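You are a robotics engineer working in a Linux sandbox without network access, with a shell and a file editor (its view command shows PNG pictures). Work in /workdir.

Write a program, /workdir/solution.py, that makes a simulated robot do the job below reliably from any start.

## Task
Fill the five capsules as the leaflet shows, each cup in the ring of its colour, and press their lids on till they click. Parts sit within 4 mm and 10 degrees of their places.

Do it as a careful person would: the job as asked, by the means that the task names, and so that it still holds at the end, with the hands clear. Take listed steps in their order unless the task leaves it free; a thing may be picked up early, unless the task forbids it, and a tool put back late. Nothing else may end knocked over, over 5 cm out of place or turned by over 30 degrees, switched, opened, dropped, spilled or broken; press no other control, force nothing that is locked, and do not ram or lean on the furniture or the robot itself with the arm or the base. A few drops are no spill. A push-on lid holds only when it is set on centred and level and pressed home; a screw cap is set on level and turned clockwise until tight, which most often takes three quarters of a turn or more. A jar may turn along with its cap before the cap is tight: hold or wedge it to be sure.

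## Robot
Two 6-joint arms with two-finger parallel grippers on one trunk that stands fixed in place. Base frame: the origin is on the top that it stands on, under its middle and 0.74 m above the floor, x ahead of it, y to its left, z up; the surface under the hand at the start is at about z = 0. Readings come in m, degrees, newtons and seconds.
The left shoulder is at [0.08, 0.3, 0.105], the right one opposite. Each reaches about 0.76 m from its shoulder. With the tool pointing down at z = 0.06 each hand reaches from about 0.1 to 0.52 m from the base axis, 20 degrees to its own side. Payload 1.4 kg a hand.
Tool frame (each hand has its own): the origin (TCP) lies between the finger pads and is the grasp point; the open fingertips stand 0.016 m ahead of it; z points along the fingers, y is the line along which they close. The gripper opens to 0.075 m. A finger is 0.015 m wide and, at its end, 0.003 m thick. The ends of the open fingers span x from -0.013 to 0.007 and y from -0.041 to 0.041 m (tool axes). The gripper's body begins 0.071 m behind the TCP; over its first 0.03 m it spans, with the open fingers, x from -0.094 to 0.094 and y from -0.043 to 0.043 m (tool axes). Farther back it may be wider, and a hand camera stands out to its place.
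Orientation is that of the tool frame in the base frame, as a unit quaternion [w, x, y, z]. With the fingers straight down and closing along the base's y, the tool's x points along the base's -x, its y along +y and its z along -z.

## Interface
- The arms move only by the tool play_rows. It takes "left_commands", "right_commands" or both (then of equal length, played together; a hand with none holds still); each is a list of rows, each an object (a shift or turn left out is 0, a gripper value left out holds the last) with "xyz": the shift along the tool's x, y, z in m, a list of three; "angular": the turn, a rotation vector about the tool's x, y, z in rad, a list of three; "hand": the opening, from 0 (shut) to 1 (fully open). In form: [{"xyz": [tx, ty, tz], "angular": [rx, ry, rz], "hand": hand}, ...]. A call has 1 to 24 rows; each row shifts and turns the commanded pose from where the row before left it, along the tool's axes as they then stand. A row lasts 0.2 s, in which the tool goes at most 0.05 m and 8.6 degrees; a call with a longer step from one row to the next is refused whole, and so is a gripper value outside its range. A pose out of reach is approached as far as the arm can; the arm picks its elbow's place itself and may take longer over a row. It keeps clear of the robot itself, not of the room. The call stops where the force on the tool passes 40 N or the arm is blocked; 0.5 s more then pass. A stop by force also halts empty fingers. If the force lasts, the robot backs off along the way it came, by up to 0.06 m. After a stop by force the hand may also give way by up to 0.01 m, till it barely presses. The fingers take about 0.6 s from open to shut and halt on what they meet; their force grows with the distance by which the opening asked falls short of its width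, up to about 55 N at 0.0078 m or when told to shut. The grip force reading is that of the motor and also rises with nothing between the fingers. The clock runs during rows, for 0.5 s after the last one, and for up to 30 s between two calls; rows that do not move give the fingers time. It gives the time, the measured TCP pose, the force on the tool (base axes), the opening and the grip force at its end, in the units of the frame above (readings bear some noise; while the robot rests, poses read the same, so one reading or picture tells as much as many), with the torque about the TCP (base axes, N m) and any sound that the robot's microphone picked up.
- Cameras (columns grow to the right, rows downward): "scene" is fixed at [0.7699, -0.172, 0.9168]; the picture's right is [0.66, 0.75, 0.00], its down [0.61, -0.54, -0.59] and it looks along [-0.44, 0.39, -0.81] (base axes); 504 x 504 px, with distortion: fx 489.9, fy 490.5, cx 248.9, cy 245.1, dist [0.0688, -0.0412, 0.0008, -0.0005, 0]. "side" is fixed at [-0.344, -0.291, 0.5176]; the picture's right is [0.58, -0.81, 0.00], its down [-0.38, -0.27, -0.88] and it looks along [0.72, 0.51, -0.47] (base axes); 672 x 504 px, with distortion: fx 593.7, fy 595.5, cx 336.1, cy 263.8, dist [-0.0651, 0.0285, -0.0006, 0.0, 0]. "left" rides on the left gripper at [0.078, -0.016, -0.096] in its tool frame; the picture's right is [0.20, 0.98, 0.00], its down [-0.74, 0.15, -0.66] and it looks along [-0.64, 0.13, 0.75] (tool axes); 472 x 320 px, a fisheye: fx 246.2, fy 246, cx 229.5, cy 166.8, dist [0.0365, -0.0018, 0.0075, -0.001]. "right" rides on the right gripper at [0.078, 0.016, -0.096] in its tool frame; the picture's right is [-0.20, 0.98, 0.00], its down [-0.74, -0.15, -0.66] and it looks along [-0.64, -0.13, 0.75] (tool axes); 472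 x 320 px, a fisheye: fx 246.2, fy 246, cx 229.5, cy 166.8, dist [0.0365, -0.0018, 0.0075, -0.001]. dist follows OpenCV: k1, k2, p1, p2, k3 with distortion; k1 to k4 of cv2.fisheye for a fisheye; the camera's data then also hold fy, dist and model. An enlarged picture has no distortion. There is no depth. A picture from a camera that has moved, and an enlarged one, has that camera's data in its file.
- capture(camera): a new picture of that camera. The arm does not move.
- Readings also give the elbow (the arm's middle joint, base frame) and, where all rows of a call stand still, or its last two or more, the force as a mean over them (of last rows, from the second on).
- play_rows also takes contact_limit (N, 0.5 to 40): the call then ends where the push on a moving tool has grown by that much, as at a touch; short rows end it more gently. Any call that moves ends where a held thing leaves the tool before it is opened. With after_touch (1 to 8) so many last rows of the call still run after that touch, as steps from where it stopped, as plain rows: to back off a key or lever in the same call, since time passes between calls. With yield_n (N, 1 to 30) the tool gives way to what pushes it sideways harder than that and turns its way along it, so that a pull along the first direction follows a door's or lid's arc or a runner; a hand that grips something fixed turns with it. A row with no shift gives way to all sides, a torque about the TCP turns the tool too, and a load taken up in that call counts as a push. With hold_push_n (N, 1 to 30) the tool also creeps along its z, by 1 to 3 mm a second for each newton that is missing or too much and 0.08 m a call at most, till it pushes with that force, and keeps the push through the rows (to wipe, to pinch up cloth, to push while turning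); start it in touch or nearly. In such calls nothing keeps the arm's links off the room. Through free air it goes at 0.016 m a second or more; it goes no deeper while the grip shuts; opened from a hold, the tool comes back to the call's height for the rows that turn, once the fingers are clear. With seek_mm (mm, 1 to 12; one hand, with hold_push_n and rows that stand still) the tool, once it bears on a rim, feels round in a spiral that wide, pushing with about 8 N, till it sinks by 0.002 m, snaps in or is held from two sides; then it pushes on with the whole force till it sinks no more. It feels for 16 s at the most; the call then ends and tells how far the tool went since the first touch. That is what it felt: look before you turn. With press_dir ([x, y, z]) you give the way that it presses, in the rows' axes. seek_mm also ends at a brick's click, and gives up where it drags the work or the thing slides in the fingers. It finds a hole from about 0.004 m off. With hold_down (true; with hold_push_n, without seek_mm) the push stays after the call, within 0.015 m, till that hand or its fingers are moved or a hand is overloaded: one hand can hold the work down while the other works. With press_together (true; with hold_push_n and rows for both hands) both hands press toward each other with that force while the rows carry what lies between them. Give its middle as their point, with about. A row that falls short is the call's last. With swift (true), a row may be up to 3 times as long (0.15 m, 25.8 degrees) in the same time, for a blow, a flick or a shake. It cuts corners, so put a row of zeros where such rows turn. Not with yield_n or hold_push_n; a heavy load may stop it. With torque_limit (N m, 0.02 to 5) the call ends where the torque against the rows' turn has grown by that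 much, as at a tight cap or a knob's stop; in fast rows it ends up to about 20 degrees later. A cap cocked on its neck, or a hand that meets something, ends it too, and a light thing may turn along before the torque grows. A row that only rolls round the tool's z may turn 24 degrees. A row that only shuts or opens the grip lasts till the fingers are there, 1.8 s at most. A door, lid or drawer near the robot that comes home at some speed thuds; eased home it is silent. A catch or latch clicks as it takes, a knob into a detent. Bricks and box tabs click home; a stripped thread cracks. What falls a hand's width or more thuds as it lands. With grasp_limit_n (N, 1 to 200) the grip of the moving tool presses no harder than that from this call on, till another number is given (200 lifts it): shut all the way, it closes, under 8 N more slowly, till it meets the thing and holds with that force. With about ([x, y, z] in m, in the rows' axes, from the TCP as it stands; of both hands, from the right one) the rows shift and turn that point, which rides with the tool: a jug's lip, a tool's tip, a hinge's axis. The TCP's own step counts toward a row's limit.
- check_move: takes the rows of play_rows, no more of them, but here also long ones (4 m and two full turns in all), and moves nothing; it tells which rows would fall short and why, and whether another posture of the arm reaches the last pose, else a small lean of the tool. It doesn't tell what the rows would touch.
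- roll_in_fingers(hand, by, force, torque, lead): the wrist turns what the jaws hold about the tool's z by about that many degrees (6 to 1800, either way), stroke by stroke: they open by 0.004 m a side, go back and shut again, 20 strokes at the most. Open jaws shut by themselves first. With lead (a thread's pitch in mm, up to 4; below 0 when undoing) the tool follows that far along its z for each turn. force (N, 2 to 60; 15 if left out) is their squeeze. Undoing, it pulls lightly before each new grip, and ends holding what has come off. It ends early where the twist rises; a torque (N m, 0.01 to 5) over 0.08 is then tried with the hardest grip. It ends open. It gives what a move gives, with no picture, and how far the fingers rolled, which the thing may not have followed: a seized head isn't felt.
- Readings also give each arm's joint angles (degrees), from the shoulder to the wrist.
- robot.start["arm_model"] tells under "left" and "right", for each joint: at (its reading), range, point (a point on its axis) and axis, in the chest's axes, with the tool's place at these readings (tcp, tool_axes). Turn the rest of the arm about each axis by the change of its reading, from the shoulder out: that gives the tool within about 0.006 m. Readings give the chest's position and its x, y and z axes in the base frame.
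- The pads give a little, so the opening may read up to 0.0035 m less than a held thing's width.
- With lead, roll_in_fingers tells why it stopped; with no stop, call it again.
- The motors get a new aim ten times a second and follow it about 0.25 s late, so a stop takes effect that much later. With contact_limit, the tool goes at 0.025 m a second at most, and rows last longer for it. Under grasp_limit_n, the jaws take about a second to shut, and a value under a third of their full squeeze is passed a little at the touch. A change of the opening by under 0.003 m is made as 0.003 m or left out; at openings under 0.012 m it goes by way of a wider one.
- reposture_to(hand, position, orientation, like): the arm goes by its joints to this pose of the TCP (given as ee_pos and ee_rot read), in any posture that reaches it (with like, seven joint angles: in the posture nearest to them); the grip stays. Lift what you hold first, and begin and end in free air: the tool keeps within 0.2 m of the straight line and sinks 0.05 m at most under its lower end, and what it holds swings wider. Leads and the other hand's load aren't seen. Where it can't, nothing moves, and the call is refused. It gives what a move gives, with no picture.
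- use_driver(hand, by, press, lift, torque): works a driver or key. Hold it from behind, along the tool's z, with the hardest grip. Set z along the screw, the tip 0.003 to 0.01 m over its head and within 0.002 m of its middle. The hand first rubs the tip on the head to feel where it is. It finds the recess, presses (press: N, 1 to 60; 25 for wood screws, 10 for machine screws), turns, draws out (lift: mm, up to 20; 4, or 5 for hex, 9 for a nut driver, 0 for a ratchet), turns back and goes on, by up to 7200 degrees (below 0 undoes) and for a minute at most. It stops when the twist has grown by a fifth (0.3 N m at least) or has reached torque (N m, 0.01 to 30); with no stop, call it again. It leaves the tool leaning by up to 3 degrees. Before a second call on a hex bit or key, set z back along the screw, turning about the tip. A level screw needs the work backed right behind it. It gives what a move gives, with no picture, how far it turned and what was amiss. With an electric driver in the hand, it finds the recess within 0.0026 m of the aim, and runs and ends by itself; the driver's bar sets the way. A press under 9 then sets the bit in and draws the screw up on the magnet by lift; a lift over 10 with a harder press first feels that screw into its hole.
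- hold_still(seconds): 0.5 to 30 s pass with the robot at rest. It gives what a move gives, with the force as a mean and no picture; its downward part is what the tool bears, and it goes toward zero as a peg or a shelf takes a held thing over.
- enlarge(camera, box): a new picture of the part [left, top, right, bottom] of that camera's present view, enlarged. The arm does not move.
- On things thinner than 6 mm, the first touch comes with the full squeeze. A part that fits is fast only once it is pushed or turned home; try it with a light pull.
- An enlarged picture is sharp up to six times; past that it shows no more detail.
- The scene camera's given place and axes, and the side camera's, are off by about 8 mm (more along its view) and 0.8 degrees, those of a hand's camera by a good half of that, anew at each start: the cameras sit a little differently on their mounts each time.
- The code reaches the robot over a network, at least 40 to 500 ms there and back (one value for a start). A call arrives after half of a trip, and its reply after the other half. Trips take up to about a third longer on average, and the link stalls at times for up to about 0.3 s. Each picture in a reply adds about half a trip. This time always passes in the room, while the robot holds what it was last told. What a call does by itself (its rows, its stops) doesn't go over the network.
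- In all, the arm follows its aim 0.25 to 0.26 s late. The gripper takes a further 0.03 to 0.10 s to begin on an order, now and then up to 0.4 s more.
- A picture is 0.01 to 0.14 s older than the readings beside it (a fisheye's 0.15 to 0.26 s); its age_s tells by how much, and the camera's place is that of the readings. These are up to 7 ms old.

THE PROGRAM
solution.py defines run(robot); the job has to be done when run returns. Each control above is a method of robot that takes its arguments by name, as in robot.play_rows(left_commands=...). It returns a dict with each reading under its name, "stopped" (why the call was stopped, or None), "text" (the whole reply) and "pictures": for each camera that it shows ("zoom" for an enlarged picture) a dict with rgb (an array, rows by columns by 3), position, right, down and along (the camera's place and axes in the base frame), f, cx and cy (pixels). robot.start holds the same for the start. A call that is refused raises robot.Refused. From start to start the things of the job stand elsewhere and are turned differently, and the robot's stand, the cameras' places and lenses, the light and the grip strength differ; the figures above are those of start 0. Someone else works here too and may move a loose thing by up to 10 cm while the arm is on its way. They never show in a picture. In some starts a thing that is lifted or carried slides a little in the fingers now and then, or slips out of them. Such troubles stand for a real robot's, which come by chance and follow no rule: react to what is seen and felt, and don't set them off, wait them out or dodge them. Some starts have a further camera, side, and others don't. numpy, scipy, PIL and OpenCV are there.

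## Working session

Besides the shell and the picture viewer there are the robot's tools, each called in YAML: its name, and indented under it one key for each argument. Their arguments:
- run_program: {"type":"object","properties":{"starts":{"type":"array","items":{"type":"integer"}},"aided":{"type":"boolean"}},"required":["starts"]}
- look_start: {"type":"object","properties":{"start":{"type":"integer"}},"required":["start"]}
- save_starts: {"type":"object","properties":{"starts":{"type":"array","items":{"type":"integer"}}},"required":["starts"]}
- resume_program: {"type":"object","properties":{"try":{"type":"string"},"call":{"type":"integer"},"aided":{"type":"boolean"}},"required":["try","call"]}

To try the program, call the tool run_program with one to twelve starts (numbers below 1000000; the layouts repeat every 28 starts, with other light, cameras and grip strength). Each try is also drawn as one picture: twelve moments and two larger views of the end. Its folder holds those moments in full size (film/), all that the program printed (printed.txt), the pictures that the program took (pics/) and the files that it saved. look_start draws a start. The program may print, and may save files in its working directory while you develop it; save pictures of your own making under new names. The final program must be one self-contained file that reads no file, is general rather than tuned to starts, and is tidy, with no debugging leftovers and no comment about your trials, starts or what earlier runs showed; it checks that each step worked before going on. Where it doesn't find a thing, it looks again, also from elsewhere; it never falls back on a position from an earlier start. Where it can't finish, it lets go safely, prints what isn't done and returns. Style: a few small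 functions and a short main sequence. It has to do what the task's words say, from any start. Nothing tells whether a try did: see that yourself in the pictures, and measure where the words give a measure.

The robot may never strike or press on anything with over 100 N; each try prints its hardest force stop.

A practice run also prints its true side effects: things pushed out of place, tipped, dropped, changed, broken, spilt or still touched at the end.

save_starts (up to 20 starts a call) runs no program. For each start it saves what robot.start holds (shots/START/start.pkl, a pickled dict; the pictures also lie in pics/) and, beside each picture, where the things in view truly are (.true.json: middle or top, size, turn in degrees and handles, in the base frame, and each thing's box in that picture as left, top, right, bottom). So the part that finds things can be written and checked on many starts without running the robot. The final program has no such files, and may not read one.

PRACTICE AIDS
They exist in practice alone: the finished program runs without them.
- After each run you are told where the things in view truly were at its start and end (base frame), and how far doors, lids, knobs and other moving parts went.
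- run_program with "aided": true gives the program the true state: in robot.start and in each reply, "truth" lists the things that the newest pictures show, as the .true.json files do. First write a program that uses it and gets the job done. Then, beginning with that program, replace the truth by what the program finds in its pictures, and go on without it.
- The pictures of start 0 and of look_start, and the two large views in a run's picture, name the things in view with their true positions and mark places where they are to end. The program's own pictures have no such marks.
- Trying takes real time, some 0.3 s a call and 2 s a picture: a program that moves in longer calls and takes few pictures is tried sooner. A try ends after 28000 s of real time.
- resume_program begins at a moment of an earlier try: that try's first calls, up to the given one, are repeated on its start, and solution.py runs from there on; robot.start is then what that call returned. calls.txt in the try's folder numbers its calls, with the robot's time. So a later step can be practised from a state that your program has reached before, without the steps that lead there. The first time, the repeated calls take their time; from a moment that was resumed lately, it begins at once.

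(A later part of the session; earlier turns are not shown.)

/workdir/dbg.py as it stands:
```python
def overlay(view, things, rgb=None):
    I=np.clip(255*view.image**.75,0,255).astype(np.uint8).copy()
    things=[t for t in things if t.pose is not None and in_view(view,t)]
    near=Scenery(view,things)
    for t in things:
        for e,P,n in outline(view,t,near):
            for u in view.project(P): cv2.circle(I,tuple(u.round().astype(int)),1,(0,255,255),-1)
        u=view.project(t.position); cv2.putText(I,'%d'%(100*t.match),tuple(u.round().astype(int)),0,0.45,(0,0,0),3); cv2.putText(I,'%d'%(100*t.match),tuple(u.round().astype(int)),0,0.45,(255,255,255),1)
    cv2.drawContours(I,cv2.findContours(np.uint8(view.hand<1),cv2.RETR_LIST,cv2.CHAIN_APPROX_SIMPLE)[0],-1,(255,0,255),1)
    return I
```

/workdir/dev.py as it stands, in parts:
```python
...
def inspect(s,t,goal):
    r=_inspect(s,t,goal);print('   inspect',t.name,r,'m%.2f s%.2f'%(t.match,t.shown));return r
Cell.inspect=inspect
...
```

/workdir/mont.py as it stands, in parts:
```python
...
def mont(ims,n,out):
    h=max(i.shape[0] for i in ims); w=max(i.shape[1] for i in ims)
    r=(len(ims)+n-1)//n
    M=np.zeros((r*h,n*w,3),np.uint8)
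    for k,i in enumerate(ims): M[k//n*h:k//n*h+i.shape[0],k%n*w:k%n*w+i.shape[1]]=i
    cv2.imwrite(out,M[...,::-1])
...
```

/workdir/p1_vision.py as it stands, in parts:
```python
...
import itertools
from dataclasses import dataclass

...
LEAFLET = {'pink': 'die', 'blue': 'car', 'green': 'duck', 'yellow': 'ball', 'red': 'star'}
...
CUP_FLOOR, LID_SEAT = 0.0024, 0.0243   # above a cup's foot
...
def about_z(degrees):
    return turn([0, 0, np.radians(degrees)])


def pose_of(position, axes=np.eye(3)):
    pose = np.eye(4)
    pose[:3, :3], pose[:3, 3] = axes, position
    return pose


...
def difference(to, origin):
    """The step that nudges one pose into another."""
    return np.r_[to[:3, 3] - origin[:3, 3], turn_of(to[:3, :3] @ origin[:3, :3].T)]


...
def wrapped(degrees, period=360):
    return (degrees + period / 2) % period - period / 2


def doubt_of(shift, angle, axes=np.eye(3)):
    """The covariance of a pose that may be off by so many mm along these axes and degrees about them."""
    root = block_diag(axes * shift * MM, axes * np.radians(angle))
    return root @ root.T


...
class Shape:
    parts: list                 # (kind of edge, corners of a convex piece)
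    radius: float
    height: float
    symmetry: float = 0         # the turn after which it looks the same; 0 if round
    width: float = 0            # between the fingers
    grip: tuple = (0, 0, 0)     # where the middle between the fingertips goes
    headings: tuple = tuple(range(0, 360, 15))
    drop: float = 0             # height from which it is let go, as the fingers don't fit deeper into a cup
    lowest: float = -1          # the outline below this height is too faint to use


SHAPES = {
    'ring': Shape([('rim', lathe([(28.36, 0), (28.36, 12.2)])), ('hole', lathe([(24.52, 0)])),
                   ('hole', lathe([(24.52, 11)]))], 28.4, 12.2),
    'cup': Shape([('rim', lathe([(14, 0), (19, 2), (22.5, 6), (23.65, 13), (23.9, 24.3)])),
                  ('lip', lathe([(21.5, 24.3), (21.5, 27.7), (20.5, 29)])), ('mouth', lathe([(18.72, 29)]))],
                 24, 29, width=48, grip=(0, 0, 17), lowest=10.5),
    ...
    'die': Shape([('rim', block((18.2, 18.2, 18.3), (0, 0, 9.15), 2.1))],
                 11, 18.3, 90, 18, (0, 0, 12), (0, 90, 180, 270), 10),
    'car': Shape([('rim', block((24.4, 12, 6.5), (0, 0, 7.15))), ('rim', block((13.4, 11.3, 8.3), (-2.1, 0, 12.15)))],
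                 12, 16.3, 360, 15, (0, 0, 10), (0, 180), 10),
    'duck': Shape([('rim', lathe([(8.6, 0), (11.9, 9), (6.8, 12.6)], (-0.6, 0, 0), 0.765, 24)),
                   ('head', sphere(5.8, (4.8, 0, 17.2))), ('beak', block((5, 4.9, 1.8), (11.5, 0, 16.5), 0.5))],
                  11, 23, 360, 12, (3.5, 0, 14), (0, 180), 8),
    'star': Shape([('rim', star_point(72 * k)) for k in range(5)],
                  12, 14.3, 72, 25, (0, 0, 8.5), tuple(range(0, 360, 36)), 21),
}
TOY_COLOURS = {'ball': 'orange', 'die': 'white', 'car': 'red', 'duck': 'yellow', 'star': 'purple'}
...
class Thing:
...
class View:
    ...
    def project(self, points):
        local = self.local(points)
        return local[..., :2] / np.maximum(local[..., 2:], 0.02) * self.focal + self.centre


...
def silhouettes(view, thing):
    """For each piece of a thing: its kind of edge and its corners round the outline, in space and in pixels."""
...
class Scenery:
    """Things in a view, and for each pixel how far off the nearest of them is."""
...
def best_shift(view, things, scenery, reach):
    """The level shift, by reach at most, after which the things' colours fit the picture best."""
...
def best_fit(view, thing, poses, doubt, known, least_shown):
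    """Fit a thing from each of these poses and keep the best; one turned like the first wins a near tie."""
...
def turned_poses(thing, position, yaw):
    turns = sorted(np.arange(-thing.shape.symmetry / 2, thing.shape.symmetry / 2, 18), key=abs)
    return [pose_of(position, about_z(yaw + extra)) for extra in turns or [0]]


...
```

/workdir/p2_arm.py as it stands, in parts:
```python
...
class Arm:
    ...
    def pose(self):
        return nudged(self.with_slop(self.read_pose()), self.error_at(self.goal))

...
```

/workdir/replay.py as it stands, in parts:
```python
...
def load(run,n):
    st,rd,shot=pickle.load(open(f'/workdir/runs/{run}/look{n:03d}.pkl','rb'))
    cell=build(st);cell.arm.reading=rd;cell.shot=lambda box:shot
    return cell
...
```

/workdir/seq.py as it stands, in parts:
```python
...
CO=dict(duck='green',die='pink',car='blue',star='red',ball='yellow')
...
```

```bash
cd /workdir; ls runs | tail -20; ls runs/029* | head -20; cat ev2.py ev3.py ev4.py ev5.py; cat seq.py; cat t35.py
```

```text
024_start1
025_start10
025_start11
025_start12
025_start16
025_start3
025_start5
025_start6
025_start8
026_start8
027_start8
028_start8
029_start10
029_start16
029_start17
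029_start18
029_start20
029_start23
029_start24
029_start6
runs/029_start10:
L011.jpg
L013.jpg
L015.jpg
L017.jpg
L019.jpg
L027.jpg
L029.jpg
L031.jpg
L033.jpg
L035.jpg
L037.jpg
L039.jpg
L043.jpg
L046.jpg
L052.jpg
L054.jpg
L057.jpg
L062.jpg
L067.jpg
import sys,re,glob
pat=sys.argv[2]
for d in sorted(glob.glob('runs/%s_start*'%sys.argv[1])):
    f=d+'/log.txt'
    import os
    L=open(f if os.path.exists(f) else d+'/printed.txt').read().split('\n');print('#',d[5:]);n=0
    for l in L:
        m=re.match(r'\s*\[(\d+)\]',l)
        if m: n=int(m.group(1))
        if re.search(pat,l): print(' ',n,re.sub(r'\s+',' ',l).replace('. ',' ').replace('.]',']').replace('[ ','[').replace(' ]',']').replace("['",'').replace("']",'')[:int(sys.argv[3]) if len(sys.argv)>3 else 150])
import sys,re,glob,os,numpy as np
# toy drops: estimate at release, truth at release, truth after, inspect
def nums(s): return [float(x) for x in re.findall(r'-?\d+\.?\d*',s)]
C=dict(duck='green',die='pink',car='blue',star='red',ball='yellow');SY=dict(duck=360,die=90,car=360,star=72,ball=1)
R={k:[] for k in C}
for d in sorted(sum((glob.glob('runs/%s_start*'%a) for a in sys.argv[1].split(',')),[])):
    f=d+'/log.txt';L=open(f if os.path.exists(f) else d+'/printed.txt').read().split('\n');cup={};cur=None;n=0
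    for l in L:
        m=re.match(r'\s*\[(\d+)\]',l)
        if m: n=int(m.group(1))
        m=re.match(r'\s*release (duck|die|car|star|ball) est (\[.*?\]) true (.*)',l)
        if m: cur=dict(name=m.group(1),est=nums(m.group(2)),held=nums(m.group(3)),run=d[5:].replace('start',''),n=n,cup=cup.get(C[m.group(1)]))
        if cur and 'inspect '+cur['name'] in l: cur['insp']=nums(l)
        if 'TRUE' in l:
            for p in l.split(';'):
                m=re.search(r'(\w+) cup (.*)',p)
                if m: cup[m.group(1)]=nums(m.group(2))
            if cur:
                a=[nums(p[p.index('['):]) for p in l.split(';') if cur['name'] in p]
                cur['after']=a[0] if a else None;cur['cup']=cup.get(C[cur['name']]);R[cur['name']].append(cur);cur=None
w=lambda a,p:(a+p/2)%p-p/2
for k,rs in R.items():
    print(k)
    for r in rs:
        c=np.array(r['cup'][:2]);f=lambda a:'(%+d,%+d) z%d y%+d t%d'%(*(a[:2]-c),a[2],w(a[3]+135,SY[k]),a[4]) if a else '?'
        e=r['est'];i=r.get('insp')
        print('  %-7s %3d est(%+.1f,%+.1f,%.1f) y%+.0f | held %-22s| after %-22s| insp %s'%(r['run'],r['n'],*e[:3],w(e[5],SY[k]),f(r['held']),f(r['after']),'(%+.1f,%+.1f) y%+.0f m%.2f'%(*i[:2],w(i[5],SY[k]),i[6]) if i else '?'))
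# things that moved while not held, from the truth in the log
import sys,glob,pickle,numpy as np
for d in sorted(sum((glob.glob('runs/%s*'%a) for a in sys.argv[1].split(',')),[])):
    try: f=open(d+'/log.pkl','rb')
    except FileNotFoundError: continue
    last={};op=1;out=[];pos=np.zeros(3)
    while True:
        try: n,k,a,r=pickle.load(f)
        except EOFError: break
        pos=r.get('left_ee_pos',pos);op=r.get('left_opening',op)
        if r['stopped'] or 'thud' in r['text']: out.append('%d STOP %s %s at %s'%(n,r['stopped'],'thud' if 'thud' in r['text'] else '',pos))
        T=r.get('truth') or []
        for x in T:
            c=np.array(x['centre']);nm=x['name']
            if 'lid' in nm:
                L=last.setdefault('lids',[])
                if c[2]<.021 and size_ok(c,L) if False else False: pass
                if c[2]<.03 and np.linalg.norm(c-pos)>.06 and not any(np.linalg.norm(c-l)<.003 for l in L):
                    if len(L)>=5: out.append('%d lid at %s t%d'%(n,(c*1e3).astype(int),x['tilt']))
                    L.append(c)
                continue
            if nm in last and np.linalg.norm(c-last[nm][0])>.004 and (c[2]<.0215 or 'holder' in nm) and (last[nm][0][2]<.0215 or 'holder' in nm or True): out.append('%d %s %s->%s y%d t%d hand %s'%(n,nm,(last[nm][0]*1e3).astype(int),(c*1e3).astype(int),x['yaw'],x['tilt'],(np.array(pos)*1e3).astype(int)))
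            last[nm]=(c,n)
    if out: print(d[5:]);print('   '+'\n   '.join(out[:12]))
# history of each toy's offset in its cup (changes only)
import sys,glob,pickle,numpy as np
C=dict(duck='green',die='pink',car='blue',star='red',ball='yellow');SY=dict(duck=360,die=90,car=360,star=72,ball=1e-3)
w=lambda a,p:(a+p/2)%p-p/2
for d in sorted(sum((glob.glob('runs/%s*'%a) for a in sys.argv[1].split(',')),[])):
    f=open(d+'/log.pkl','rb');H={k:[] for k in C};snaps=[]
    while True:
        try: n,k,a,r=pickle.load(f)
        except EOFError: break
        if 'snap' in r['text']: snaps.append(n)
        T=r.get('truth') or [];g=lambda *ws:next((x for x in T if all(q in x['name'] for q in ws)),None)
        for t,c in C.items():
            x,u,h=g(t),g(c,'cup'),g('holder')
            if x and u and h and u['centre'][2]>.04 and .035<x['centre'][2]<.0445:
                e=np.r_[(np.array(x['centre'])-u['centre'])[:2]*1e3,w(x['yaw']-h['yaw'],SY[t]),x['tilt'] if t!='ball' else 0,u['tilt']]
                if np.hypot(*e[:2])<15 and (not H[t] or np.hypot(*(e-H[t][-1][1])[:2])>1.5 or np.abs(e-H[t][-1][1])[2:].max()>2.5): H[t].append((n,e))
    print(d[5:],'snaps',snaps)
    for t in C:
        if len(H[t])>1 or len(sys.argv)>2: print('   %-4s'%t,' '.join('%d(%+d,%+d y%+d%s%s)'%(n,*np.round(e[:3]),' t%d'%e[3] if e[3]>1 else '',' cup t%d'%e[4] if e[4]>1 else '') for n,e in H[t][:9]))
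# sequential replay of a run's looks with the present perception
import sys,glob,re,os
from replay import *
import replay
def nums(s): return [float(x) for x in re.findall(r'-?\d+\.?\d*',s)]
CO=dict(duck='green',die='pink',car='blue',star='red',ball='yellow')
def truths(run):
    out={};f=open(f'runs/{run}/log.pkl','rb')
    while True:
        try: n,k,a,r=pickle.load(f)
        except EOFError: return out
        if k=='enlarge' and r.get('truth'): out[n]=r['truth']
def err_of(cell,T):
    """true - est of the held thing relative to the cups/holder"""
    t=cell.held;w=t.name.split();C=[x for x in T if w[0] in x['name'] and w[-1] in x['name']];H=[x for x in T if 'holder' in x['name']]
    if not C or not H: return None
    x=max(C,key=lambda x:x['centre'][2]);hy=cell.holder_yaw();M=about_z(hy-H[0]['yaw'])
    o=cell.rings['pink'].position-about_z(hy)@[0,.032,0];ref=np.array(H[0]['centre'])
    if size(*(t.position-o)[:2])>.11: return None
    if 'cup' not in t.name:
        d=[(np.array(y['centre']),cell.cups[y['name'].split()[0]]) for y in T if 'cup' in y['name'] and y['centre'][2]>.04 and cell.cups[y['name'].split()[0]].settled]
        if len(d)<3: return None
        ref=np.mean([a for a,b in d],0);o=np.mean([b.position for a,b in d],0)
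    tv=M@((np.array(x['centre'])-ref)*(1,1,0))+o*(1,1,0)+(0,0,x['centre'][2]);hh={'duck':22,'ball':23.2,'star':15,'car':16,'die':18}.get(t.name,t.shape.height)
    e=(tv-placed(t.pose,np.array([0,0,hh*MM/2])))@about_z(yaw_of(cell.arm.pose)+180)*1e3
    return np.r_[e,wrapped(x['yaw']-H[0]['yaw']-yaw_of(t.pose)+hy,t.shape.symmetry or .01),x['tilt'],tilt_of(t.pose)]
def sequence(run,upto=9999,hook=None,verbose=False):
    ns=[int(f.split('look')[-1][:-4]) for f in sorted(glob.glob(f'runs/{run}/look*.pkl'))]
    T=truths(run);cell=None;res=[];acc=[]
    raw=[pickle.load(open(f'runs/{run}/look{n:03d}.pkl','rb'))[0] for n in ns];D=[pickle.loads(r) for r in raw]
    for i,n in enumerate(ns):
        if n>upto: break
        st,rd,shot=pickle.load(open(f'runs/{run}/look{n:03d}.pkl','rb'));d=D[i];nx=D[min(i+1,len(D)-1)]
        if cell is None: cell=build(st);cell.looked_from=cell.arm.goal
        a=cell.arm;a.reading=rd;cell.shot=lambda box:shot
        for k in('goal','slop','backlash'): setattr(a,k,d['arm'][k])
        for t,e in zip(cell.things[:5],d['things']): t.settled=e['settled']
        def mine(k):
            t=cell.things[k]
            if t.name!='lid': return t
            c=[l for l in cell.lids if l.pose is not None and not l.settled and l.floor==BOARD]
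            return min(c,key=lambda l:size(*l.position-a.pose[:3,3])) if c else t
        if cell.held and d['held'] is None:
            t=cell.held;cell.held=None;e=d['things'][D[i-1]['held']]
            if e['pose'] is None: t.pose=None
            else:
                col=min(LEAFLET,key=lambda c:size(*(cell.rings[c].position-t.position)[:2]))
                sup=cell.rings[col] if 'cup' in t.name else cell.cups[col]
                up=0 if 'cup' in t.name else LID_SEAT if t.name=='lid' else CUP_FLOOR
                cell.rest_on(t,pose_of(sup.position+[0,0,up],about_z(yaw_of(t.pose))),sup);t.settled=True;cell.loosen_holder()
        pre=a.pose;was={t:t.pose is not None for t in cell.things};note=''
        try:
            if d['held'] is None and nx['held'] is not None:
                t=mine(nx['held']);m0=t.match;p0=t.place;cell.take(t);v=None;note='take %s m%.2f->%.2f moved %s'%(t.name,m0,t.match,(np.linalg.inv(a.pose)@t.pose-np.linalg.inv(pre)@p0)[:3,3]*1e3)
            else:
                low=cell.held and cell.held.shape.drop and D[i]['things'][d['held']]['pose'] is not None and np.allclose(nx['cell']['hold'],d['cell']['hold'])and a.pose[2,3]<.085
                v=cell.look(refit_held=not low)
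        except Trouble as e: note='TROUBLE %s'%e;v=None
        if cell.held and n in T:
            e=err_of(cell,T[n])
            if e is not None: acc.append(e);note+=' err %s'%e
        if cell.held and (nx['held'] is None or i==len(ns)-1):
            if acc: res.append((cell.held.name.split()[-1],n,np.median(acc[:5],0),np.median(acc[-2:],0)))
            acc=[]
        if verbose: print(n,'jump',difference(a.pose,pre)*U,note,' '.join(('+' if t.pose is not None else '-')+t.name for t in cell.things if was[t]!=(t.pose is not None)),
            ' '.join('%s?%.2f'%(t.name,t.match) for t in (cell.seen_in(v) if v else []) if t.match<.45 and t.shown>.4),'hold %s m%.2f'%(cell.hold[:3,3]*1e3,cell.held.match) if cell.held else '')
        if hook: hook(cell,n,v)
    return cell,res
Cell.look=replay._look
def one(run):
    import io,contextlib
    b=io.StringIO()
    with contextlib.redirect_stdout(b): c,res=sequence(run,verbose=True,hook=lambda c,n,v:dump(c) if n>40 and not hasattr(c,'dd') and c.arm.opening<.07 and not setattr(c,'dd',1) else None)
    open('v/seq_%s.txt'%run,'w').write(b.getvalue());return run,res
if __name__=='__main__':
    from multiprocessing import Pool
    cv2.setNumThreads(1)
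    runs=[os.path.basename(d) for p in sys.argv[1].split(',') for d in sorted(glob.glob('runs/'+p+'*'))]
    R=Pool(2).map(one,runs,1);pickle.dump(R,open('v/seq.pkl','wb'))
    for name in('cup','duck','die','car','star','ball','lid'):
        print(name,'(true - est: along, across, up, yaw)');A=[]
        for run,res in R:
            L=[r for r in res if r[0]==name];A+=[r[2] for r in L if abs(r[2][:3]).max()<12]
            bad=[r for r in L if size(*r[2][:2])>1.6 or abs(r[2][3])>4]
            if bad: print('  ',run[4:],' '.join('%d%s'%(r[1],re.sub(r'\s+',' ',str(r[2]))) for r in bad))
        if A: print('   n',len(A),'mean',np.mean(A,0)[:4],'sd',np.std(A,0)[:4])
from seq import *
def job(run):
    out=[];seen=set()
    def hook(c,n,v):
        if v is None: return
        for col,t in c.toys.items():
            if t.settled and t.name not in seen and c.cups[col].pose is not None:
                seen.add(t.name);out.append((run,n,t.name,v,c.cups[col].position.copy(),c.holder_yaw(),[(k.name,k.pose.copy()) for k in c.seen_in(v)]))
    sequence(run,460,hook);return out
if __name__=='__main__':
    from multiprocessing import Pool
    cv2.setNumThreads(1)
    R=sum(Pool(2).map(job,[os.path.basename(d) for d in sorted(glob.glob('runs/%s*'%sys.argv[1])) if '029_start24' not in d],1),[])
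    T={r:truths(r) for r in {x[0] for x in R}}
    pickle.dump([(*x,T[x[0]].get(x[1])) for x in R],open('v/incup.pkl','wb'))
    ims=[]
    for name in('die','car','star','duck'):
        for run,n,k,v,p,hy,_ in R:
            if k==name:
                u=v.project(p+[0,0,.02]).astype(int);x0,y0=np.clip(u-75,0,472-150)
                ims.append(cv2.resize(np.uint8(np.clip(v.image[y0:y0+150,x0:x0+150]**.7,0,1)*255),(240,240),interpolation=cv2.INTER_CUBIC))
    mont(ims,7,'v/a.png')
```

View /workdir/start0/pics/000_scene.png

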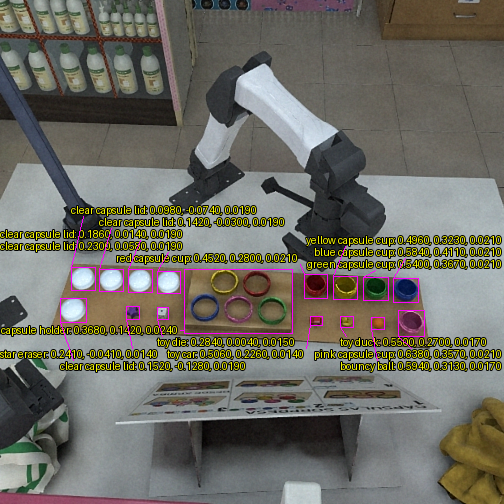

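```bash
cd /workdir; python ev3.py 029; python ev5.py 029 all
```

```text
duck
  029_10  240 est(-0.1,-0.9,8.6) y-0 | held (-5,-1) z51 y+46 t39  | after (-8,+0) z43 y+53 t50  | insp (-4.3,-0.1) y+36 m0.42
  029_16  267 est(-0.7,-0.1,6.4) y-0 | held (-3,-4) z53 y+0 t2    | after (-2,-5) z42 y+2 t0    | insp (-2.5,-4.3) y+3 m0.58
  029_17  208 est(+0.2,+0.5,7.5) y+0 | held (+0,-1) z50 y-1 t3    | after (+0,+0) z42 y-3 t0    | insp (-0.1,-0.1) y-1 m0.64
  029_18  224 est(+0.2,+0.1,5.4) y-0 | held (+1,-2) z49 y-2 t1    | after (+0,-1) z42 y-1 t0    | insp (+0.1,-1.9) y-0 m0.68
  029_20  255 est(-0.6,-0.1,5.2) y+0 | held (-3,-2) z48 y-5 t5    | after (-2,-2) z42 y-13 t0   | insp (-1.0,-2.6) y-13 m0.62
  029_23  249 est(+0.1,+1.1,8.6) y-0 | held (+0,+0) z52 y-2 t1    | after (-3,-2) z42 y-2 t0    | insp (-3.4,-2.6) y-0 m0.72
  029_24  259 est(-0.0,+0.4,1.6) y-0 | held (+107,+105) z17 y+0 t0| after (+107,+105) z17 y+0 t0| insp ?
  029_6   239 est(-0.4,-0.5,10.7) y-2 | held (+0,-2) z54 y+1 t2    | after (+0,-2) z42 y+1 t0    | insp (-1.0,-2.6) y+2 m0.59
die
  029_10  272 est(-1.4,-0.6,9.6) y+0 | held (-2,+0) z49 y+0 t0    | after (-3,+0) z40 y-1 t0    | insp ?
  029_16  314 est(-0.0,-1.4,10.8) y-0 | held (-1,+0) z52 y+0 t1    | after (-1,+0) z40 y+0 t0    | insp ?
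  029_17  239 est(-0.5,+1.2,8.8) y+0 | held (-1,+1) z49 y+1 t1    | after (-1,+1) z40 y+0 t0    | insp (-0.9,+1.4) y+0 m0.68
  029_18  259 est(-0.2,+1.3,12.3) y+0 | held (-1,+1) z53 y+0 t2    | after (+0,+0) z40 y-1 t0    | insp ?
  029_20  291 est(-1.2,-0.4,8.5) y-0 | held (-3,+1) z49 y+0 t2    | after (-3,+2) z40 y-4 t0    | insp (-3.2,+1.0) y-5 m0.75
  029_23  278 est(+0.1,-0.6,10.8) y+0 | held (+0,-1) z50 y+0 t1    | after (+0,-2) z40 y+0 t0    | insp ?
  029_24  300 est(+1.9,+0.5,1.3) y-1 | held (+2,+0) z41 y+2 t0    | after (+31,-16) z92 y+17 t16| insp ?
  029_6   271 est(+0.2,+0.8,9.0) y-0 | held (+0,+2) z49 y+0 t1    | after (+0,+2) z40 y+0 t0    | insp (+0.5,+1.1) y-1 m0.62
car
  029_10  304 est(-0.7,+0.5,6.0) y+0 | held (+1,+0) z47 y-1 t0    | after (+1,+0) z39 y-1 t0    | insp (-0.7,-2.7) y-2 m0.53
  029_16  359 est(-0.5,+0.1,8.1) y-0 | held (-2,-1) z49 y+0 t2    | after (-1,-1) z39 y+0 t0    | insp (-1.1,+4.4) y-89 m0.47
  029_17  273 est(-0.5,-0.3,8.3) y-0 | held (-2,+0) z50 y+8 t2    | after (-3,-2) z39 y-8 t0    | insp ?
  029_18  290 est(-0.6,-0.5,7.7) y+1 | held (+0,-1) z48 y+5 t2    | after (-1,+0) z39 y+10 t0   | insp ?
  029_20  324 est(-0.1,-0.3,8.1) y-0 | held (+1,-2) z48 y-2 t1    | after (+1,-3) z40 y-3 t7    | insp ?
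  029_23  320 est(+0.4,+0.5,9.7) y+0 | held (+0,+0) z51 y+1 t1    | after (+1,+0) z39 y+1 t0    | insp ?
  029_6   307 est(-0.6,-0.2,8.3) y+1 | held (+0,+2) z49 y+7 t7    | after (+2,+3) z39 y+5 t0    | insp ?
star
  029_10  334 est(+0.4,-0.1,23.7) y-0 | held (+1,-1) z61 y+0 t1    | after (+1,-1) z39 y+1 t0    | insp (+1.2,-0.2) y+2 m0.61
  029_16  395 est(+0.0,-0.6,18.9) y+0 | held (+0,-2) z57 y+0 t1    | after (+1,-2) z39 y+1 t0    | insp (+1.4,+0.2) y+0 m0.50
  029_17  308 est(+0.2,+1.6,20.9) y-1 | held (+3,+0) z58 y+0 t1    | after (+2,-2) z39 y-3 t0    | insp (+1.8,-0.4) y-3 m0.57
  029_18  331 est(+2.0,+0.9,22.3) y+0 | held (+5,+1) z60 y+0 t2    | after (+6,+0) z39 y+1 t0    | insp (+5.1,+1.1) y+1 m0.54
  029_20  356 est(-0.5,+2.3,20.7) y+0 | held (+0,+0) z56 y-1 t1    | after (+1,+0) z39 y-2 t0    | insp ?
  029_23  348 est(-0.5,-0.2,20.9) y+0 | held (+1,-1) z59 y+0 t1    | after (+1,-1) z39 y+0 t0    | insp (+1.1,+0.2) y+0 m0.62
  029_24  382 est(+1.2,-0.3,20.0) y+0 | held (+1,-1) z58 y+1 t0    | after (+2,+0) z39 y+3 t0    | insp (+1.9,+0.6) y+3 m0.54
  029_6   340 est(+0.3,+0.1,20.8) y+2 | held (+1,-1) z59 y+2 t1    | after (+1,-1) z39 y+1 t0    | insp (+1.3,+0.7) y+1 m0.62
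ball
  029_10  378 est(-1.3,-0.8,22.2) y+0 | held (-2,+0) z63 y+0 t113  | after (-7,+0) z42 y+0 t114  | insp (-5.6,-0.9) y+0 m0.66
  029_16  437 est(+0.5,-0.3,19.9) y+0 | held (+1,+0) z64 y+0 t1    | after (+1,-1) z42 y+0 t0    | insp (+0.2,-0.6) y-0 m0.91
  029_17  339 est(-0.9,+1.2,19.2) y+0 | held (+1,+0) z62 y+0 t0    | after (+1,+0) z42 y+0 t0    | insp (+0.0,+0.7) y+0 m0.94
  029_18  374 est(+0.3,+1.3,19.3) y+0 | held (+1,+1) z62 y+0 t1    | after (+1,+1) z42 y+0 t0    | insp (+1.1,+0.9) y-0 m0.83
  029_20  396 est(-1.1,+1.4,18.5) y+0 | held (-1,+2) z62 y+0 t1    | after (+2,-5) z43 y+0 t31   | insp (+2.8,-5.3) y+0 m0.94
  029_23  386 est(-1.1,+0.1,20.5) y+0 | held (+7,-2) z59 y+0 t1    | after (+6,-2) z43 y+0 t1    | insp (+5.7,-1.8) y-0 m0.92
  029_24  431 est(+1.0,+1.6,18.8) y+0 | held (-176,-55) z62 y+0 t1 | after (-176,-55) z39 y+0 t0 | insp (+0.0,+1.3) y+0 m0.99
  029_6   388 est(+0.4,+0.7,21.1) y+0 | held (+2,+0) z64 y+0 t3    | after (+2,+0) z42 y+0 t0    | insp (+1.1,-0.1) y-0 m0.97
029_start10 snaps [459]
   duck 244(-8,+0 y+53 t50) 265(-8,+2 y+54 t53) 441(-8,+3 y+50 t54)
   die  276(-3,-1 y+0) 490(-4,-1 y+3) 516(-5,-2 y+1 t4 cup t4) 517(-5,-2 y+2)
   car  308(+1,+0 y-1)
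   star 338(+1,-1 y+1)
   ball 382(-5,+0 y+0 cup t2) 383(-7,+0 y+0)
029_start16 snaps [505, 580, 637, 717, 766]
   duck 271(-2,-5 y+2)
   die  318(-1,+0 y+0) 564(-1,+0 y+1 t6 cup t6) 570(-2,-1 y+0) 571(-2,+1 y+1)
   car  363(-1,-1 y+0)
   star 399(+1,-2 y+1) 683(+1,-1 y+1 t4 cup t4) 687(+1,-1 y+1)
   ball 441(+1,-1 y+0)
029_start17 snaps [394, 441, 489, 545, 591]
   duck 212(+0,+0 y-3)
   die  243(-1,+1 y+0)
   car  277(-3,-2 y-7) 473(-3,-1 y-10)
   star 312(+2,-2 y-3) 516(+3,-1 y-5 t3 cup t3) 521(+3,-1 y-5)
   ball 343(+1,+0 y+0) 575(+1,+0 y+0 cup t6) 576(+2,-1 y+0)
029_start18 snaps [432, 488, 536, 616, 672]
   duck 228(+0,-1 y-1)
   die  263(+0,+0 y-1) 470(+1,+1 y+0 t4 cup t4) 476(+0,+1 y+2)
   car  294(-1,+0 y+10)
   star 335(+6,+1 y+0) 598(+4,+2 y-3 t2 cup t2)
   ball 378(+1,+1 y+0) 652(+1,+1 y+0 cup t9) 653(+2,+0 y+0 cup t2)
029_start20 snaps [471, 560, 611, 658]
   duck 259(-1,-2 y-12) 438(-1,-4 y-12) 468(+1,-4 y-12) 472(+0,-4 y-13 t3 cup t3) 474(+1,-4 y-13)
   die  295(-4,+2 y-4 t3 cup t3) 296(-3,+2 y-4) 527(-4,+1 y-1) 540(-4,-1 y-3)
   car  328(+1,-3 y-3 t7 cup t7) 469(+2,-4 y-5 t4 cup t4) 471(+1,-4 y-7) 599(+3,-3 y-5 t2 cup t2)
   star 360(+1,+0 y-1 t4 cup t4) 362(+1,+0 y-2)
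   ball 400(+1,+1 y+0 cup t3) 402(+2,-5 y+0) 686(+5,-4 y+0 cup t4) 691(+1,+1 y+0) 711(+1,+1 y+0 cup t4) 716(+2,+1 y+0) 736(+2,+1 y+0 cup t3) 741(+1,+1 y+0) 761(+2,+1 y+0 cup t3)
029_start23 snaps [504, 550, 681, 761, 818]
   duck 253(-3,-2 y-2) 564(-4,-4 y-2)
   die  282(+0,-2 y+0)
   car  324(+1,+0 y+1) 666(+2,+1 y+11)
   star 352(+1,-1 y+0) 743(+3,+0 y+0)
   ball 390(+6,-2 y+0 cup t9) 392(+6,-2 y+0) 800(+6,-2 y+0 cup t5) 806(-3,+6 y+0)
029_start24 snaps [507]
   duck 
   die  298(+2,+0 y+1 cup t2) 304(+2,+1 y+1 t3 cup t3)
   car  
   star 386(+2,-1 y+2 t3 cup t3) 387(+2,+0 y+2)
   ball 
029_start6 snaps [453, 506, 607, 661]
   duck 243(+0,-2 y+1) 434(+2,-1 y+4 t3 cup t3) 440(+1,-1 y+4 t2)
   die  275(+0,+2 y+0) 490(+0,+2 y-1 t3 cup t3) 495(+1,+2 y-2)
   car  311(+2,+3 y+5) 555(-1,+3 y+6) 609(+1,+3 y+5)
   star 344(+1,-1 y+1) 646(+2,+1 y+0)
   ball 392(+2,+0 y+0) 695(+1,-1 y+0 cup t3) 700(+1,+0 y+0) 711(+2,+0 y+0 cup t3) 716(+1,+0 y+0) 729(+1,+0 y+0 cup t5) 733(+2,-1 y+0 cup t8) 734(+1,+0 y+0) 749(+1,+0 y+0 cup t7)
```

```bash
cd /workdir; export OMP_NUM_THREADS=1; cat replay.py mont.py; rm -f v/a.png; cat > t36.py <<'E'
from seq import *
R=pickle.load(open('v/incup.pkl','rb'))
ims=[]
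for name in('die','car','star','duck','ball'):
    c=0
    for run,n,k,v,p,hy,_,T in R:
        if k==name and c<6:
            c+=1
            u=v.project(p+[0,0,.02]).astype(int);x0,y0=np.clip(u-75,0,472-150)
            ims.append(cv2.resize(np.uint8(np.clip(v.image[y0:y0+150,x0:x0+150]**.7,0,1)*255),(200,200),interpolation=cv2.INTER_CUBIC))
mont(ims,6,'v/a.png')
E
python t36.py
```

```text
import sys,glob
exec(''.join(open(f).read() for f in('p1_vision.py','p2_arm.py','p3_job.py','dbg.py','dev.py')))
from mont import mont
def load(run,n):
    st,rd,shot=pickle.load(open(f'/workdir/runs/{run}/look{n:03d}.pkl','rb'))
    cell=build(st);cell.arm.reading=rd;cell.shot=lambda box:shot
    return cell
def relook(run,n):
    cell=load(run,n);return cell,_look(cell)
if __name__=='__main__':
    ims=[]
    for a in sys.argv[1:]:
        run,n=a.split(':');cell,v=relook(run,int(n));ims.append(overlay(v,cell.things))
        print(a,[(t.name,round(float(t.match),2),round(float(t.shown),2)) for t in cell.things if t.pose is not None and in_view(v,t)])
    mont(ims,min(3,len(ims)),'v/a.png')
import pickle,sys,cv2,numpy as np
def load(s): return pickle.load(open(f'shots/{s}/start.pkl','rb'))
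def mont(ims,n,out):
    h=max(i.shape[0] for i in ims); w=max(i.shape[1] for i in ims)
    r=(len(ims)+n-1)//n
    M=np.zeros((r*h,n*w,3),np.uint8)
    for k,i in enumerate(ims): M[k//n*h:k//n*h+i.shape[0],k%n*w:k%n*w+i.shape[1]]=i
    cv2.imwrite(out,M[...,::-1])
if __name__=='__main__':
    cam=sys.argv[1]; ims=[]
    for s in sys.argv[4:]:
        i=load(s)['pictures'][cam]['rgb'].copy(); cv2.putText(i,s,(5,25),0,0.9,(255,0,0),2); ims.append(i)
    mont(ims,int(sys.argv[2]),sys.argv[3])
```

View /workdir/v/a.png

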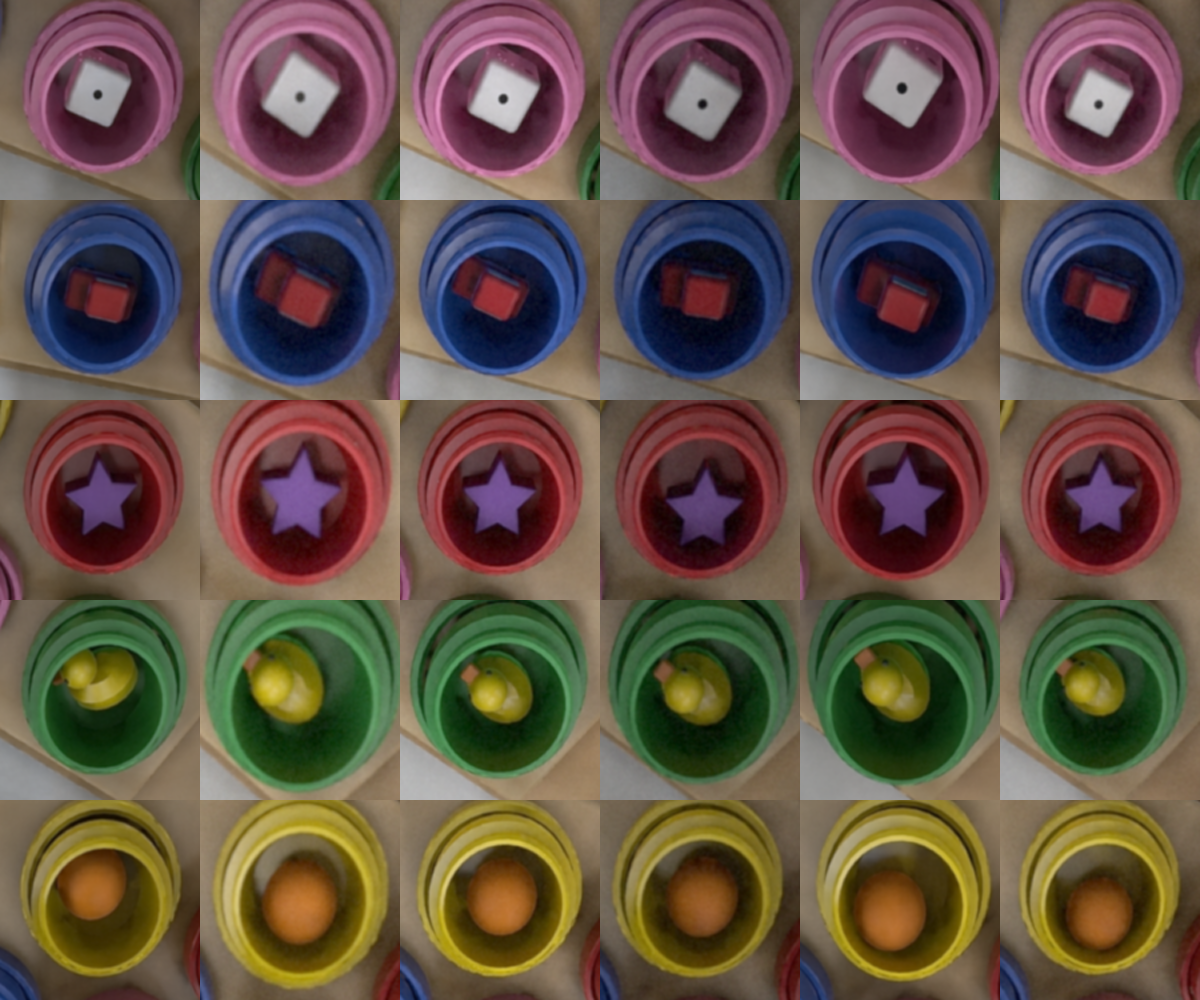

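```bash
cd /workdir; grep -l "left the tool\|slipped out" runs/*/printed.txt; grep -h -B3 -A8 "left the tool" runs/*/printed.txt | cut -c1-260 | head -70
```

```text
runs/025_start11/printed.txt
runs/025_start3/printed.txt
 [295] look 0.1s miss [-1.4 -3.7  6.  -0.4 -0.3 -0.5] jump [ 1.6  3.7 -7.4  0.5  0.4  0.8]   
 [298] look 0.2s miss [-1.  -0.6 -0.3 -0.3 -0.   0.9] jump [0. 0. 0. 0. 0. 0.]   car?0.33
 [304] look 0.2s miss [ 0.4  0.3  2.  -0.1 -0.6  0.8] jump [0. 0. 0. 0. 0. 0.]   
  [305] TEXT ['stopped in row 2 (left hand): the held thing left the tool; the commanded pose is now the measured one']
 [305] grip 0.0 -> 0.0 mm, 10.2 N
put_toy green: the fingers didn't get hold of the duck
TROUBLE call 305 held None tool [548.  253.2  37.7] opening 0.0
== trouble: call 305, t=431
 [306] grip 8.0 -> 8.0 mm, 0.1 N
 [309] look 0.1s miss [-2.5  0.7  3.4 -0.1 -0.2 -0.3] jump [ 1.9 -0.3 -2.1  0.2  0.3  0.2]   
   TRUE after trouble toy duck [549. 269.  17.] y-131 t0; red cup [369. 187.  44.] y-148 t4; yellow cup [163. -67.  24.] y154 t19; bouncy ball [169. -72.  23.] y84 t84; clear lid [141. -28.  19.] y-136 t0
 [311] grip 23.0 -> 23.0 mm, 0.0 N
--
 [182] look 0.1s miss [-1.1 -0.1  1.8 -0.9 -0.8  0.2] jump [ 0.3 -0.   1.2  0.8  0.8 -0.1]   
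 [183] grip 0.0 -> 22.7 mm, 13.6 N
 [184] look 0.1s miss [ 0.5  0.4  0.7 -0.4 -1.2  0.4] jump [-0.1 -0.3 -1.   0.5  1.3 -0.4]   
  [186] TEXT ['stopped in row 8 (left hand): the held thing left the tool; the commanded pose is now the measured one']
put_toy yellow: stopped in row 8 (left hand): the held thing left the tool; the commanded pose is now the measured one
TROUBLE call 187 held ball tool [533.7 262.5 129.7] opening 0.0
== trouble: call 187, t=283
 [188] grip 8.0 -> 8.0 mm, 0.1 N
 [191] look 0.1s miss [-1.2  2.3  0.8  0.6 -0.2 -0.3] jump [ 1.5 -2.6  0.3 -0.5  0.2  0.3]  +ball 
   TRUE after trouble bouncy ball [589. 309.  17.] y-140 t0
 [193] grip 35.0 -> 35.0 mm, 0.0 N
 [196] look 0.1s miss [-1.5 -2.7 -1.1 -0.2 -1.  -0. ] jump [ 1.4  2.3  0.2  0.3  1.4 -0.1]   
 [198] look 0.1s miss [ 2.5 -0.7  0.8  0.9  1.1 -0.5] jump [-2.3  1.  -0.3 -0.8 -1.4  0.6]   
--
 [372] look 0.3s miss [-1.   0.7 -0.  -0.  -0.   0.2] jump [0. 0. 0. 0. 0. 0.]  -car 
 [373] grip 0.0 -> 10.9 mm, 21.6 N
 [374] look 0.3s miss [-0.9  1.  -0.5  0.3  0.1  0.1] jump [0. 0. 0. 0. 0. 0.]   
  [376] TEXT ['stopped in row 4 (left hand): the held thing left the tool; the commanded pose is now the measured one']
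put_toy green: stopped in row 4 (left hand): the held thing left the tool; the commanded pose is now the measured one
TROUBLE call 377 held duck tool [575.2 252.4  96.9] opening 0.0003
== trouble: call 377, t=603
 [378] grip 8.3 -> 9.1 mm, 0.0 N
 [381] look 0.1s miss [ 4.7  2.2  1.7  0.6 -0.9  0.3] jump [0. 0. 0. 0. 0. 0.]   
   TRUE after trouble toy duck [611. 248.   7.] y-98 t114; bouncy ball [524. 195.  21.] y75 t31
   TRUE  
== put_toy green False: call 383, t=607
 [385] look 0.9s miss [ 3.7 -2.9  2.6 -0.6 -1.2 -0.4] jump [-0.2  1.3  1.2 -0.   0.2  0.2]  +car +duck 
--
 [681] look 0.1s miss [128.7 157.7  19.   -3.8  -1.6  31.2] jump [ 3.1  4.4 -3.4  1.6 -0.9 -0.7] hold [-15.1   0.2  22.   -0.1  -3.2] m0.89  
 [696] look 0.2s miss [ 63.4 135.3  19.1  -1.8  -1.6  18.3] jump [  1.  -10.4  -1.7   0.9  -0.6   1.1] hold [-16.5  -0.4  20.8   0.9  -2.2] m0.59  
 [710] look 0.2s miss [ 58.8 131.7  18.8   0.3  -1.5  18.8] jump [ 0.4 -9.1 -1.3  0.5 -0.3  0.5] hold [-17.6  -1.2  19.9   1.    0.1] m0.52  
  [716] TEXT ['stopped in row 24 (left hand): the held thing left the tool; the commanded pose is now the measured one']
close_capsule green: stopped in row 24 (left hand): the held thing left the tool; the commanded pose is now the measured one
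TROUBLE call 717 held lid tool [362.6  43.   62.7] opening 0.0
== trouble: call 717, t=1322
 [718] grip 8.0 -> 8.0 mm, 0.1 N
 [721] look 0.2s miss [-7.6  3.9  7.5 -2.2 -0.6 -0.7] jump [ 1.9 -2.3 -0.7  0.2  0.3  1.2]   
   TRUE after trouble capsule holder [373. 155.  24.] y-136 t0; green cup [443. 178.  43.] y-159 t0; pink cup [394. 132.  43.] y-166 t0; toy die [394. 133.  40.] y-132 t0; blue cup [345.  84.  43.] y-140 t0; toy car [474. 241.  14.] y-90 t0; red cup [376. 200.
 [724] look 0.3s miss [-0.  13.2  2.  -0.5  0.4  0.4] jump [ -2.2 -11.9   0.8  -0.1   0.3   0.3]   yellow cup?0.00 lid?0.06
 [726] look 0.6s miss [-2.6  6.6  4.4 -1.5 -1.2 -0.6] jump [-2.3 -5.6 -0.1  0.3  0.   1.2]  -yellow cup duck?0.20
 [728] look 0.2s miss [-8.3  5.3  5.1 -2.1 -0.8 -3.3] jump [ 6.3 -1.  -0.3  0.9  0.5  4.2]   blue cup?0.04 lid?0.00
```

```bash
cd /workdir; python ev4.py 025,029 | cut -c1-150; cat runs/029_start17/calls.txt | tail -3
```

```text
029_start10
   218 toy duck [549 269  17]->[546 274  18] y-122 t53 hand [547 266  34]
   349 bouncy ball [593 313  17]->[543 371  17] y-141 t114 hand [589 315  61]
029_start20
   48 green capsule cup [540 367  21]->[561 345  21] y-124 t0 hand [536 364  49]
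029_start23
   117 blue capsule cup [583 411  21]->[555 353  21] y-135 t0 hand [579 413  67]
   699 lid at [198  20  19] t0
597 927.9 s play_rows
598 928.1 s capture
599 928.4 s capture
```

```bash
cd /workdir; cp p1_vision.py old/p1_d.py; cp p2_arm.py old/p2_d.py; cp p3_job.py old/p3_d.py; cp dev.py old/dev_d.py
python - <<'E'
import re
def sub(f,a,b):
    s=open(f).read();assert s.count(a)==1,(f,a,s.count(a));open(f,'w').write(s.replace(a,b))
# ---- shapes
sub('p1_vision.py',"""    lowest: float = -1          # the outline below this height is too faint to use

""","""    lowest: float = -1          # the outline below this height is too faint to use
    face: float = -1            # inside a cup, only what is above this height keeps its own colour

    def top(self):
        parts = [(edge, corners[corners[:, 2] > self.face]) for edge, corners in self.parts]
        return replace(self, parts=[part for part in parts if len(part[1])])

""")
sub('p1_vision.py',"from dataclasses import dataclass","from dataclasses import dataclass, replace")
sub('p1_vision.py',"(0, 90, 180, 270), 10),","(0, 90, 180, 270), 10, face=15.5),")
sub('p1_vision.py',"12, 16.3, 360, 15, (0, 0, 10), (0, 180), 10),","12, 16.3, 360, 13, (-2.1, 0, 12.3), (0, 180), 5, face=14.5),")
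sub('p1_vision.py',"11, 23, 360, 12, (3.5, 0, 14), (0, 180), 8),","11, 23, 360, 18, (-0.6, 0, 6.3), (0, 180), 15),")
sub('p1_vision.py',"tuple(range(0, 360, 36)), 21),","tuple(range(0, 360, 36)), 21, face=14),")
E
cat > t37.py <<'E'
from seq import *
R=pickle.load(open('v/incup.pkl','rb'))
ims=[]
for name in('die','car','star','duck','ball'):
    for run,n,k,v,p,hy,known,T in R:
        if k!=name: continue
        K=[Thing(nm,nm.split()[0] if nm!='lid' and ' ' in nm else TOY_COLOURS.get(nm,'white'),SHAPES[nm.split()[-1]],pose=P) for nm,P in known]
        goal=pose_of(p+[0,0,CUP_FLOOR],about_z(hy));t=Thing(name,TOY_COLOURS[name],SHAPES[name].top(),pose=goal)
        def share(c,col):
            m=cv2.fillConvexPoly(np.zeros_like(v.hand),np.int32(silhouettes(v,c)[-1][2]),1);return (m*v.masks[col]).sum()/max(m.sum(),1)
        cup=[c for c in K if c.name==CO[name]+' cup'][0]
        pos=goal[:3,3]+best_shift(v,[t],Scenery(v,K),.009)
        best_fit(v,t,turned_poses(t,pos,hy),doubt_of((3,3,.3),(.3,.3,15)),K,.4)
        e=difference(t.pose,goal)*U if t.pose is not None else np.full(6,np.nan)
        g=lambda *ws:next((x for x in T or [] if all(q in x['name'] for q in ws)),None)
        x,u=g(name),g(CO[name],'cup')
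        tr=np.r_[(np.array(x['centre'])-u['centre'])[:2]*1e3,wrapped(x['yaw']+135,SHAPES[name].symmetry or .01)] if x and u else None
        other=' '.join('%s %.3f'%(c.name[:3],share(c,TOY_COLOURS[LEAFLET[c.colour]])) for c in K if 'cup' in c.name and c is not cup and c.pose[2,3]>.02 and list(CO.values()).index(c.colour)>list(CO).index(name))
        print(name,run[9:],'m%.2f s%.2f'%(t.match,t.shown),e[[0,1,5]],'true',tr,'share %.2f'%share(cup,t.colour),'| empty',other)
E
OMP_NUM_THREADS=1 python t37.py
```

```text
die 10 m0.87 s1.00 [-1.6 -0.5 -1.5] true [-3.  0. -1.] share 0.26 | empty blu 0.000 yel 0.000 red 0.000
die 16 m0.96 s1.00 [-0.4 -0.2  0.3] true [-1.  0.  0.] share 0.27 | empty blu 0.000 red 0.000
die 17 m0.83 s1.00 [0.2 0.8 0.9] true [-1.  1.  0.] share 0.25 | empty blu 0.000 red 0.000
die 18 m0.91 s1.00 [ 1.6  0.3 -0.7] true [ 0.  0. -1.] share 0.26 | empty blu 0.000 red 0.000
die 20 m0.64 s1.00 [-2.4  1.1 -6.5] true [-3.  2. -4.] share 0.26 | empty blu 0.000 red 0.000
die 23 m0.95 s1.00 [ 1.5 -1.4  0.1] true [ 0. -2.  0.] share 0.25 | empty blu 0.000 yel 0.000 red 0.000
die 6 m0.88 s1.00 [1.  1.6 1.2] true [0. 2. 0.] share 0.26 | empty blu 0.000 red 0.000
car 10 m0.86 s1.00 [ 1.1 -0.4 -3.1] true [ 1.  0. -1.] share 0.13 | empty yel 0.000 red 0.000
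car 16 m0.76 s1.00 [ 0.  -1.   2.1] true [-1. -1.  0.] share 0.13 | empty yel 0.000 red 0.000
car 17 m0.82 s1.00 [-2.1 -2.7 -6.2] true [-3. -2. -8.] share 0.09 | empty yel 0.000 red 0.000
car 18 m0.79 s1.00 [-0.2 -0.4  6.5] true [-1.  0. 10.] share 0.10 | empty yel 0.000 red 0.000
car 20 m0.87 s1.00 [ 1.5 -2.3 -3.8] true [ 1. -3. -3.] share 0.08 | empty yel 0.000 red 0.000
car 23 m0.74 s1.00 [ 1.2 -0.6  2. ] true [1. 0. 1.] share 0.07 | empty yel 0.000 red 0.000
car 6 m0.53 s1.00 [2.1 2.1 4.3] true [2. 3. 5.] share 0.08 | empty yel 0.000 red 0.000
star 10 m0.95 s1.00 [ 0.9 -0.   0.7] true [ 1. -1.  1.] share 0.22 | empty yel 0.000
star 16 m0.87 s1.00 [ 0.2 -0.4  1.7] true [ 1. -2.  1.] share 0.23 | empty yel 0.000
star 17 m0.94 s1.00 [ 1.3 -0.8 -3. ] true [ 2. -2. -3.] share 0.22 | empty yel 0.000
star 18 m0.92 s1.00 [4.8 0.5 0.6] true [6. 0. 1.] share 0.23 | empty yel 0.000
star 20 m0.94 s1.00 [ 1.5  0.9 -1.3] true [ 1.  0. -2.] share 0.23 | empty yel 0.000
star 23 m0.95 s1.00 [ 1.  -0.2 -0.2] true [ 1. -1.  0.] share 0.23 | empty yel 0.000
star 6 m0.96 s1.00 [1.1 0.2 1. ] true [ 1. -1.  1.] share 0.22 | empty yel 0.000
duck 10 m0.41 s1.00 [-2.6  0.8 63.7] true [-8.  0. 53.] share 0.24 | empty pin 0.452
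duck 16 m0.59 s1.00 [-1.8 -4.7  2.5] true [-2. -5.  2.] share 0.20 | empty pin 0.000
duck 17 m0.60 s1.00 [-0.  -0.5 -2.4] true [ 0.  0. -3.] share 0.16 | empty pin 0.329
duck 18 m0.68 s1.00 [-0.  -1.6  0.1] true [ 0. -1. -1.] share 0.19 | empty pin 0.121
duck 20 m0.65 s1.00 [ -1.4  -2.4 -12.5] true [ -2.  -2. -13.] share 0.16 | empty pin 0.000
duck 23 m0.64 s1.00 [-3.1 -2.4 -1.6] true [-3. -2. -2.] share 0.20 | empty pin 0.422
duck 6 m0.63 s1.00 [-0.4 -2.7  1.8] true [ 0. -2.  1.] share 0.19 | empty pin 0.209
ball 10 m0.64 s1.00 [-4.9 -1.  -3.4] true [-7.  0.  0.] share 0.34 | empty 
ball 16 m0.91 s1.00 [ 1.8 -0.9 -1.6] true [ 1. -1.  0.] share 0.34 | empty 
ball 17 m0.91 s1.00 [0.6 0.1 0.8] true [1. 0. 0.] share 0.37 | empty 
ball 18 m0.79 s1.00 [ 1.   0.2 -0.9] true [1. 1. 0.] share 0.38 | empty 
ball 20 m0.94 s1.00 [ 3.6 -5.2  0.3] true [ 2. -5. -0.] share 0.35 | empty 
ball 23 m0.91 s1.00 [ 5.8 -2.3  0.5] true [ 6. -2.  0.] share 0.36 | empty 
ball 6 m0.99 s1.00 [ 1.5 -0.4 -1.4] true [2. 0. 0.] share 0.35 | empty 
```

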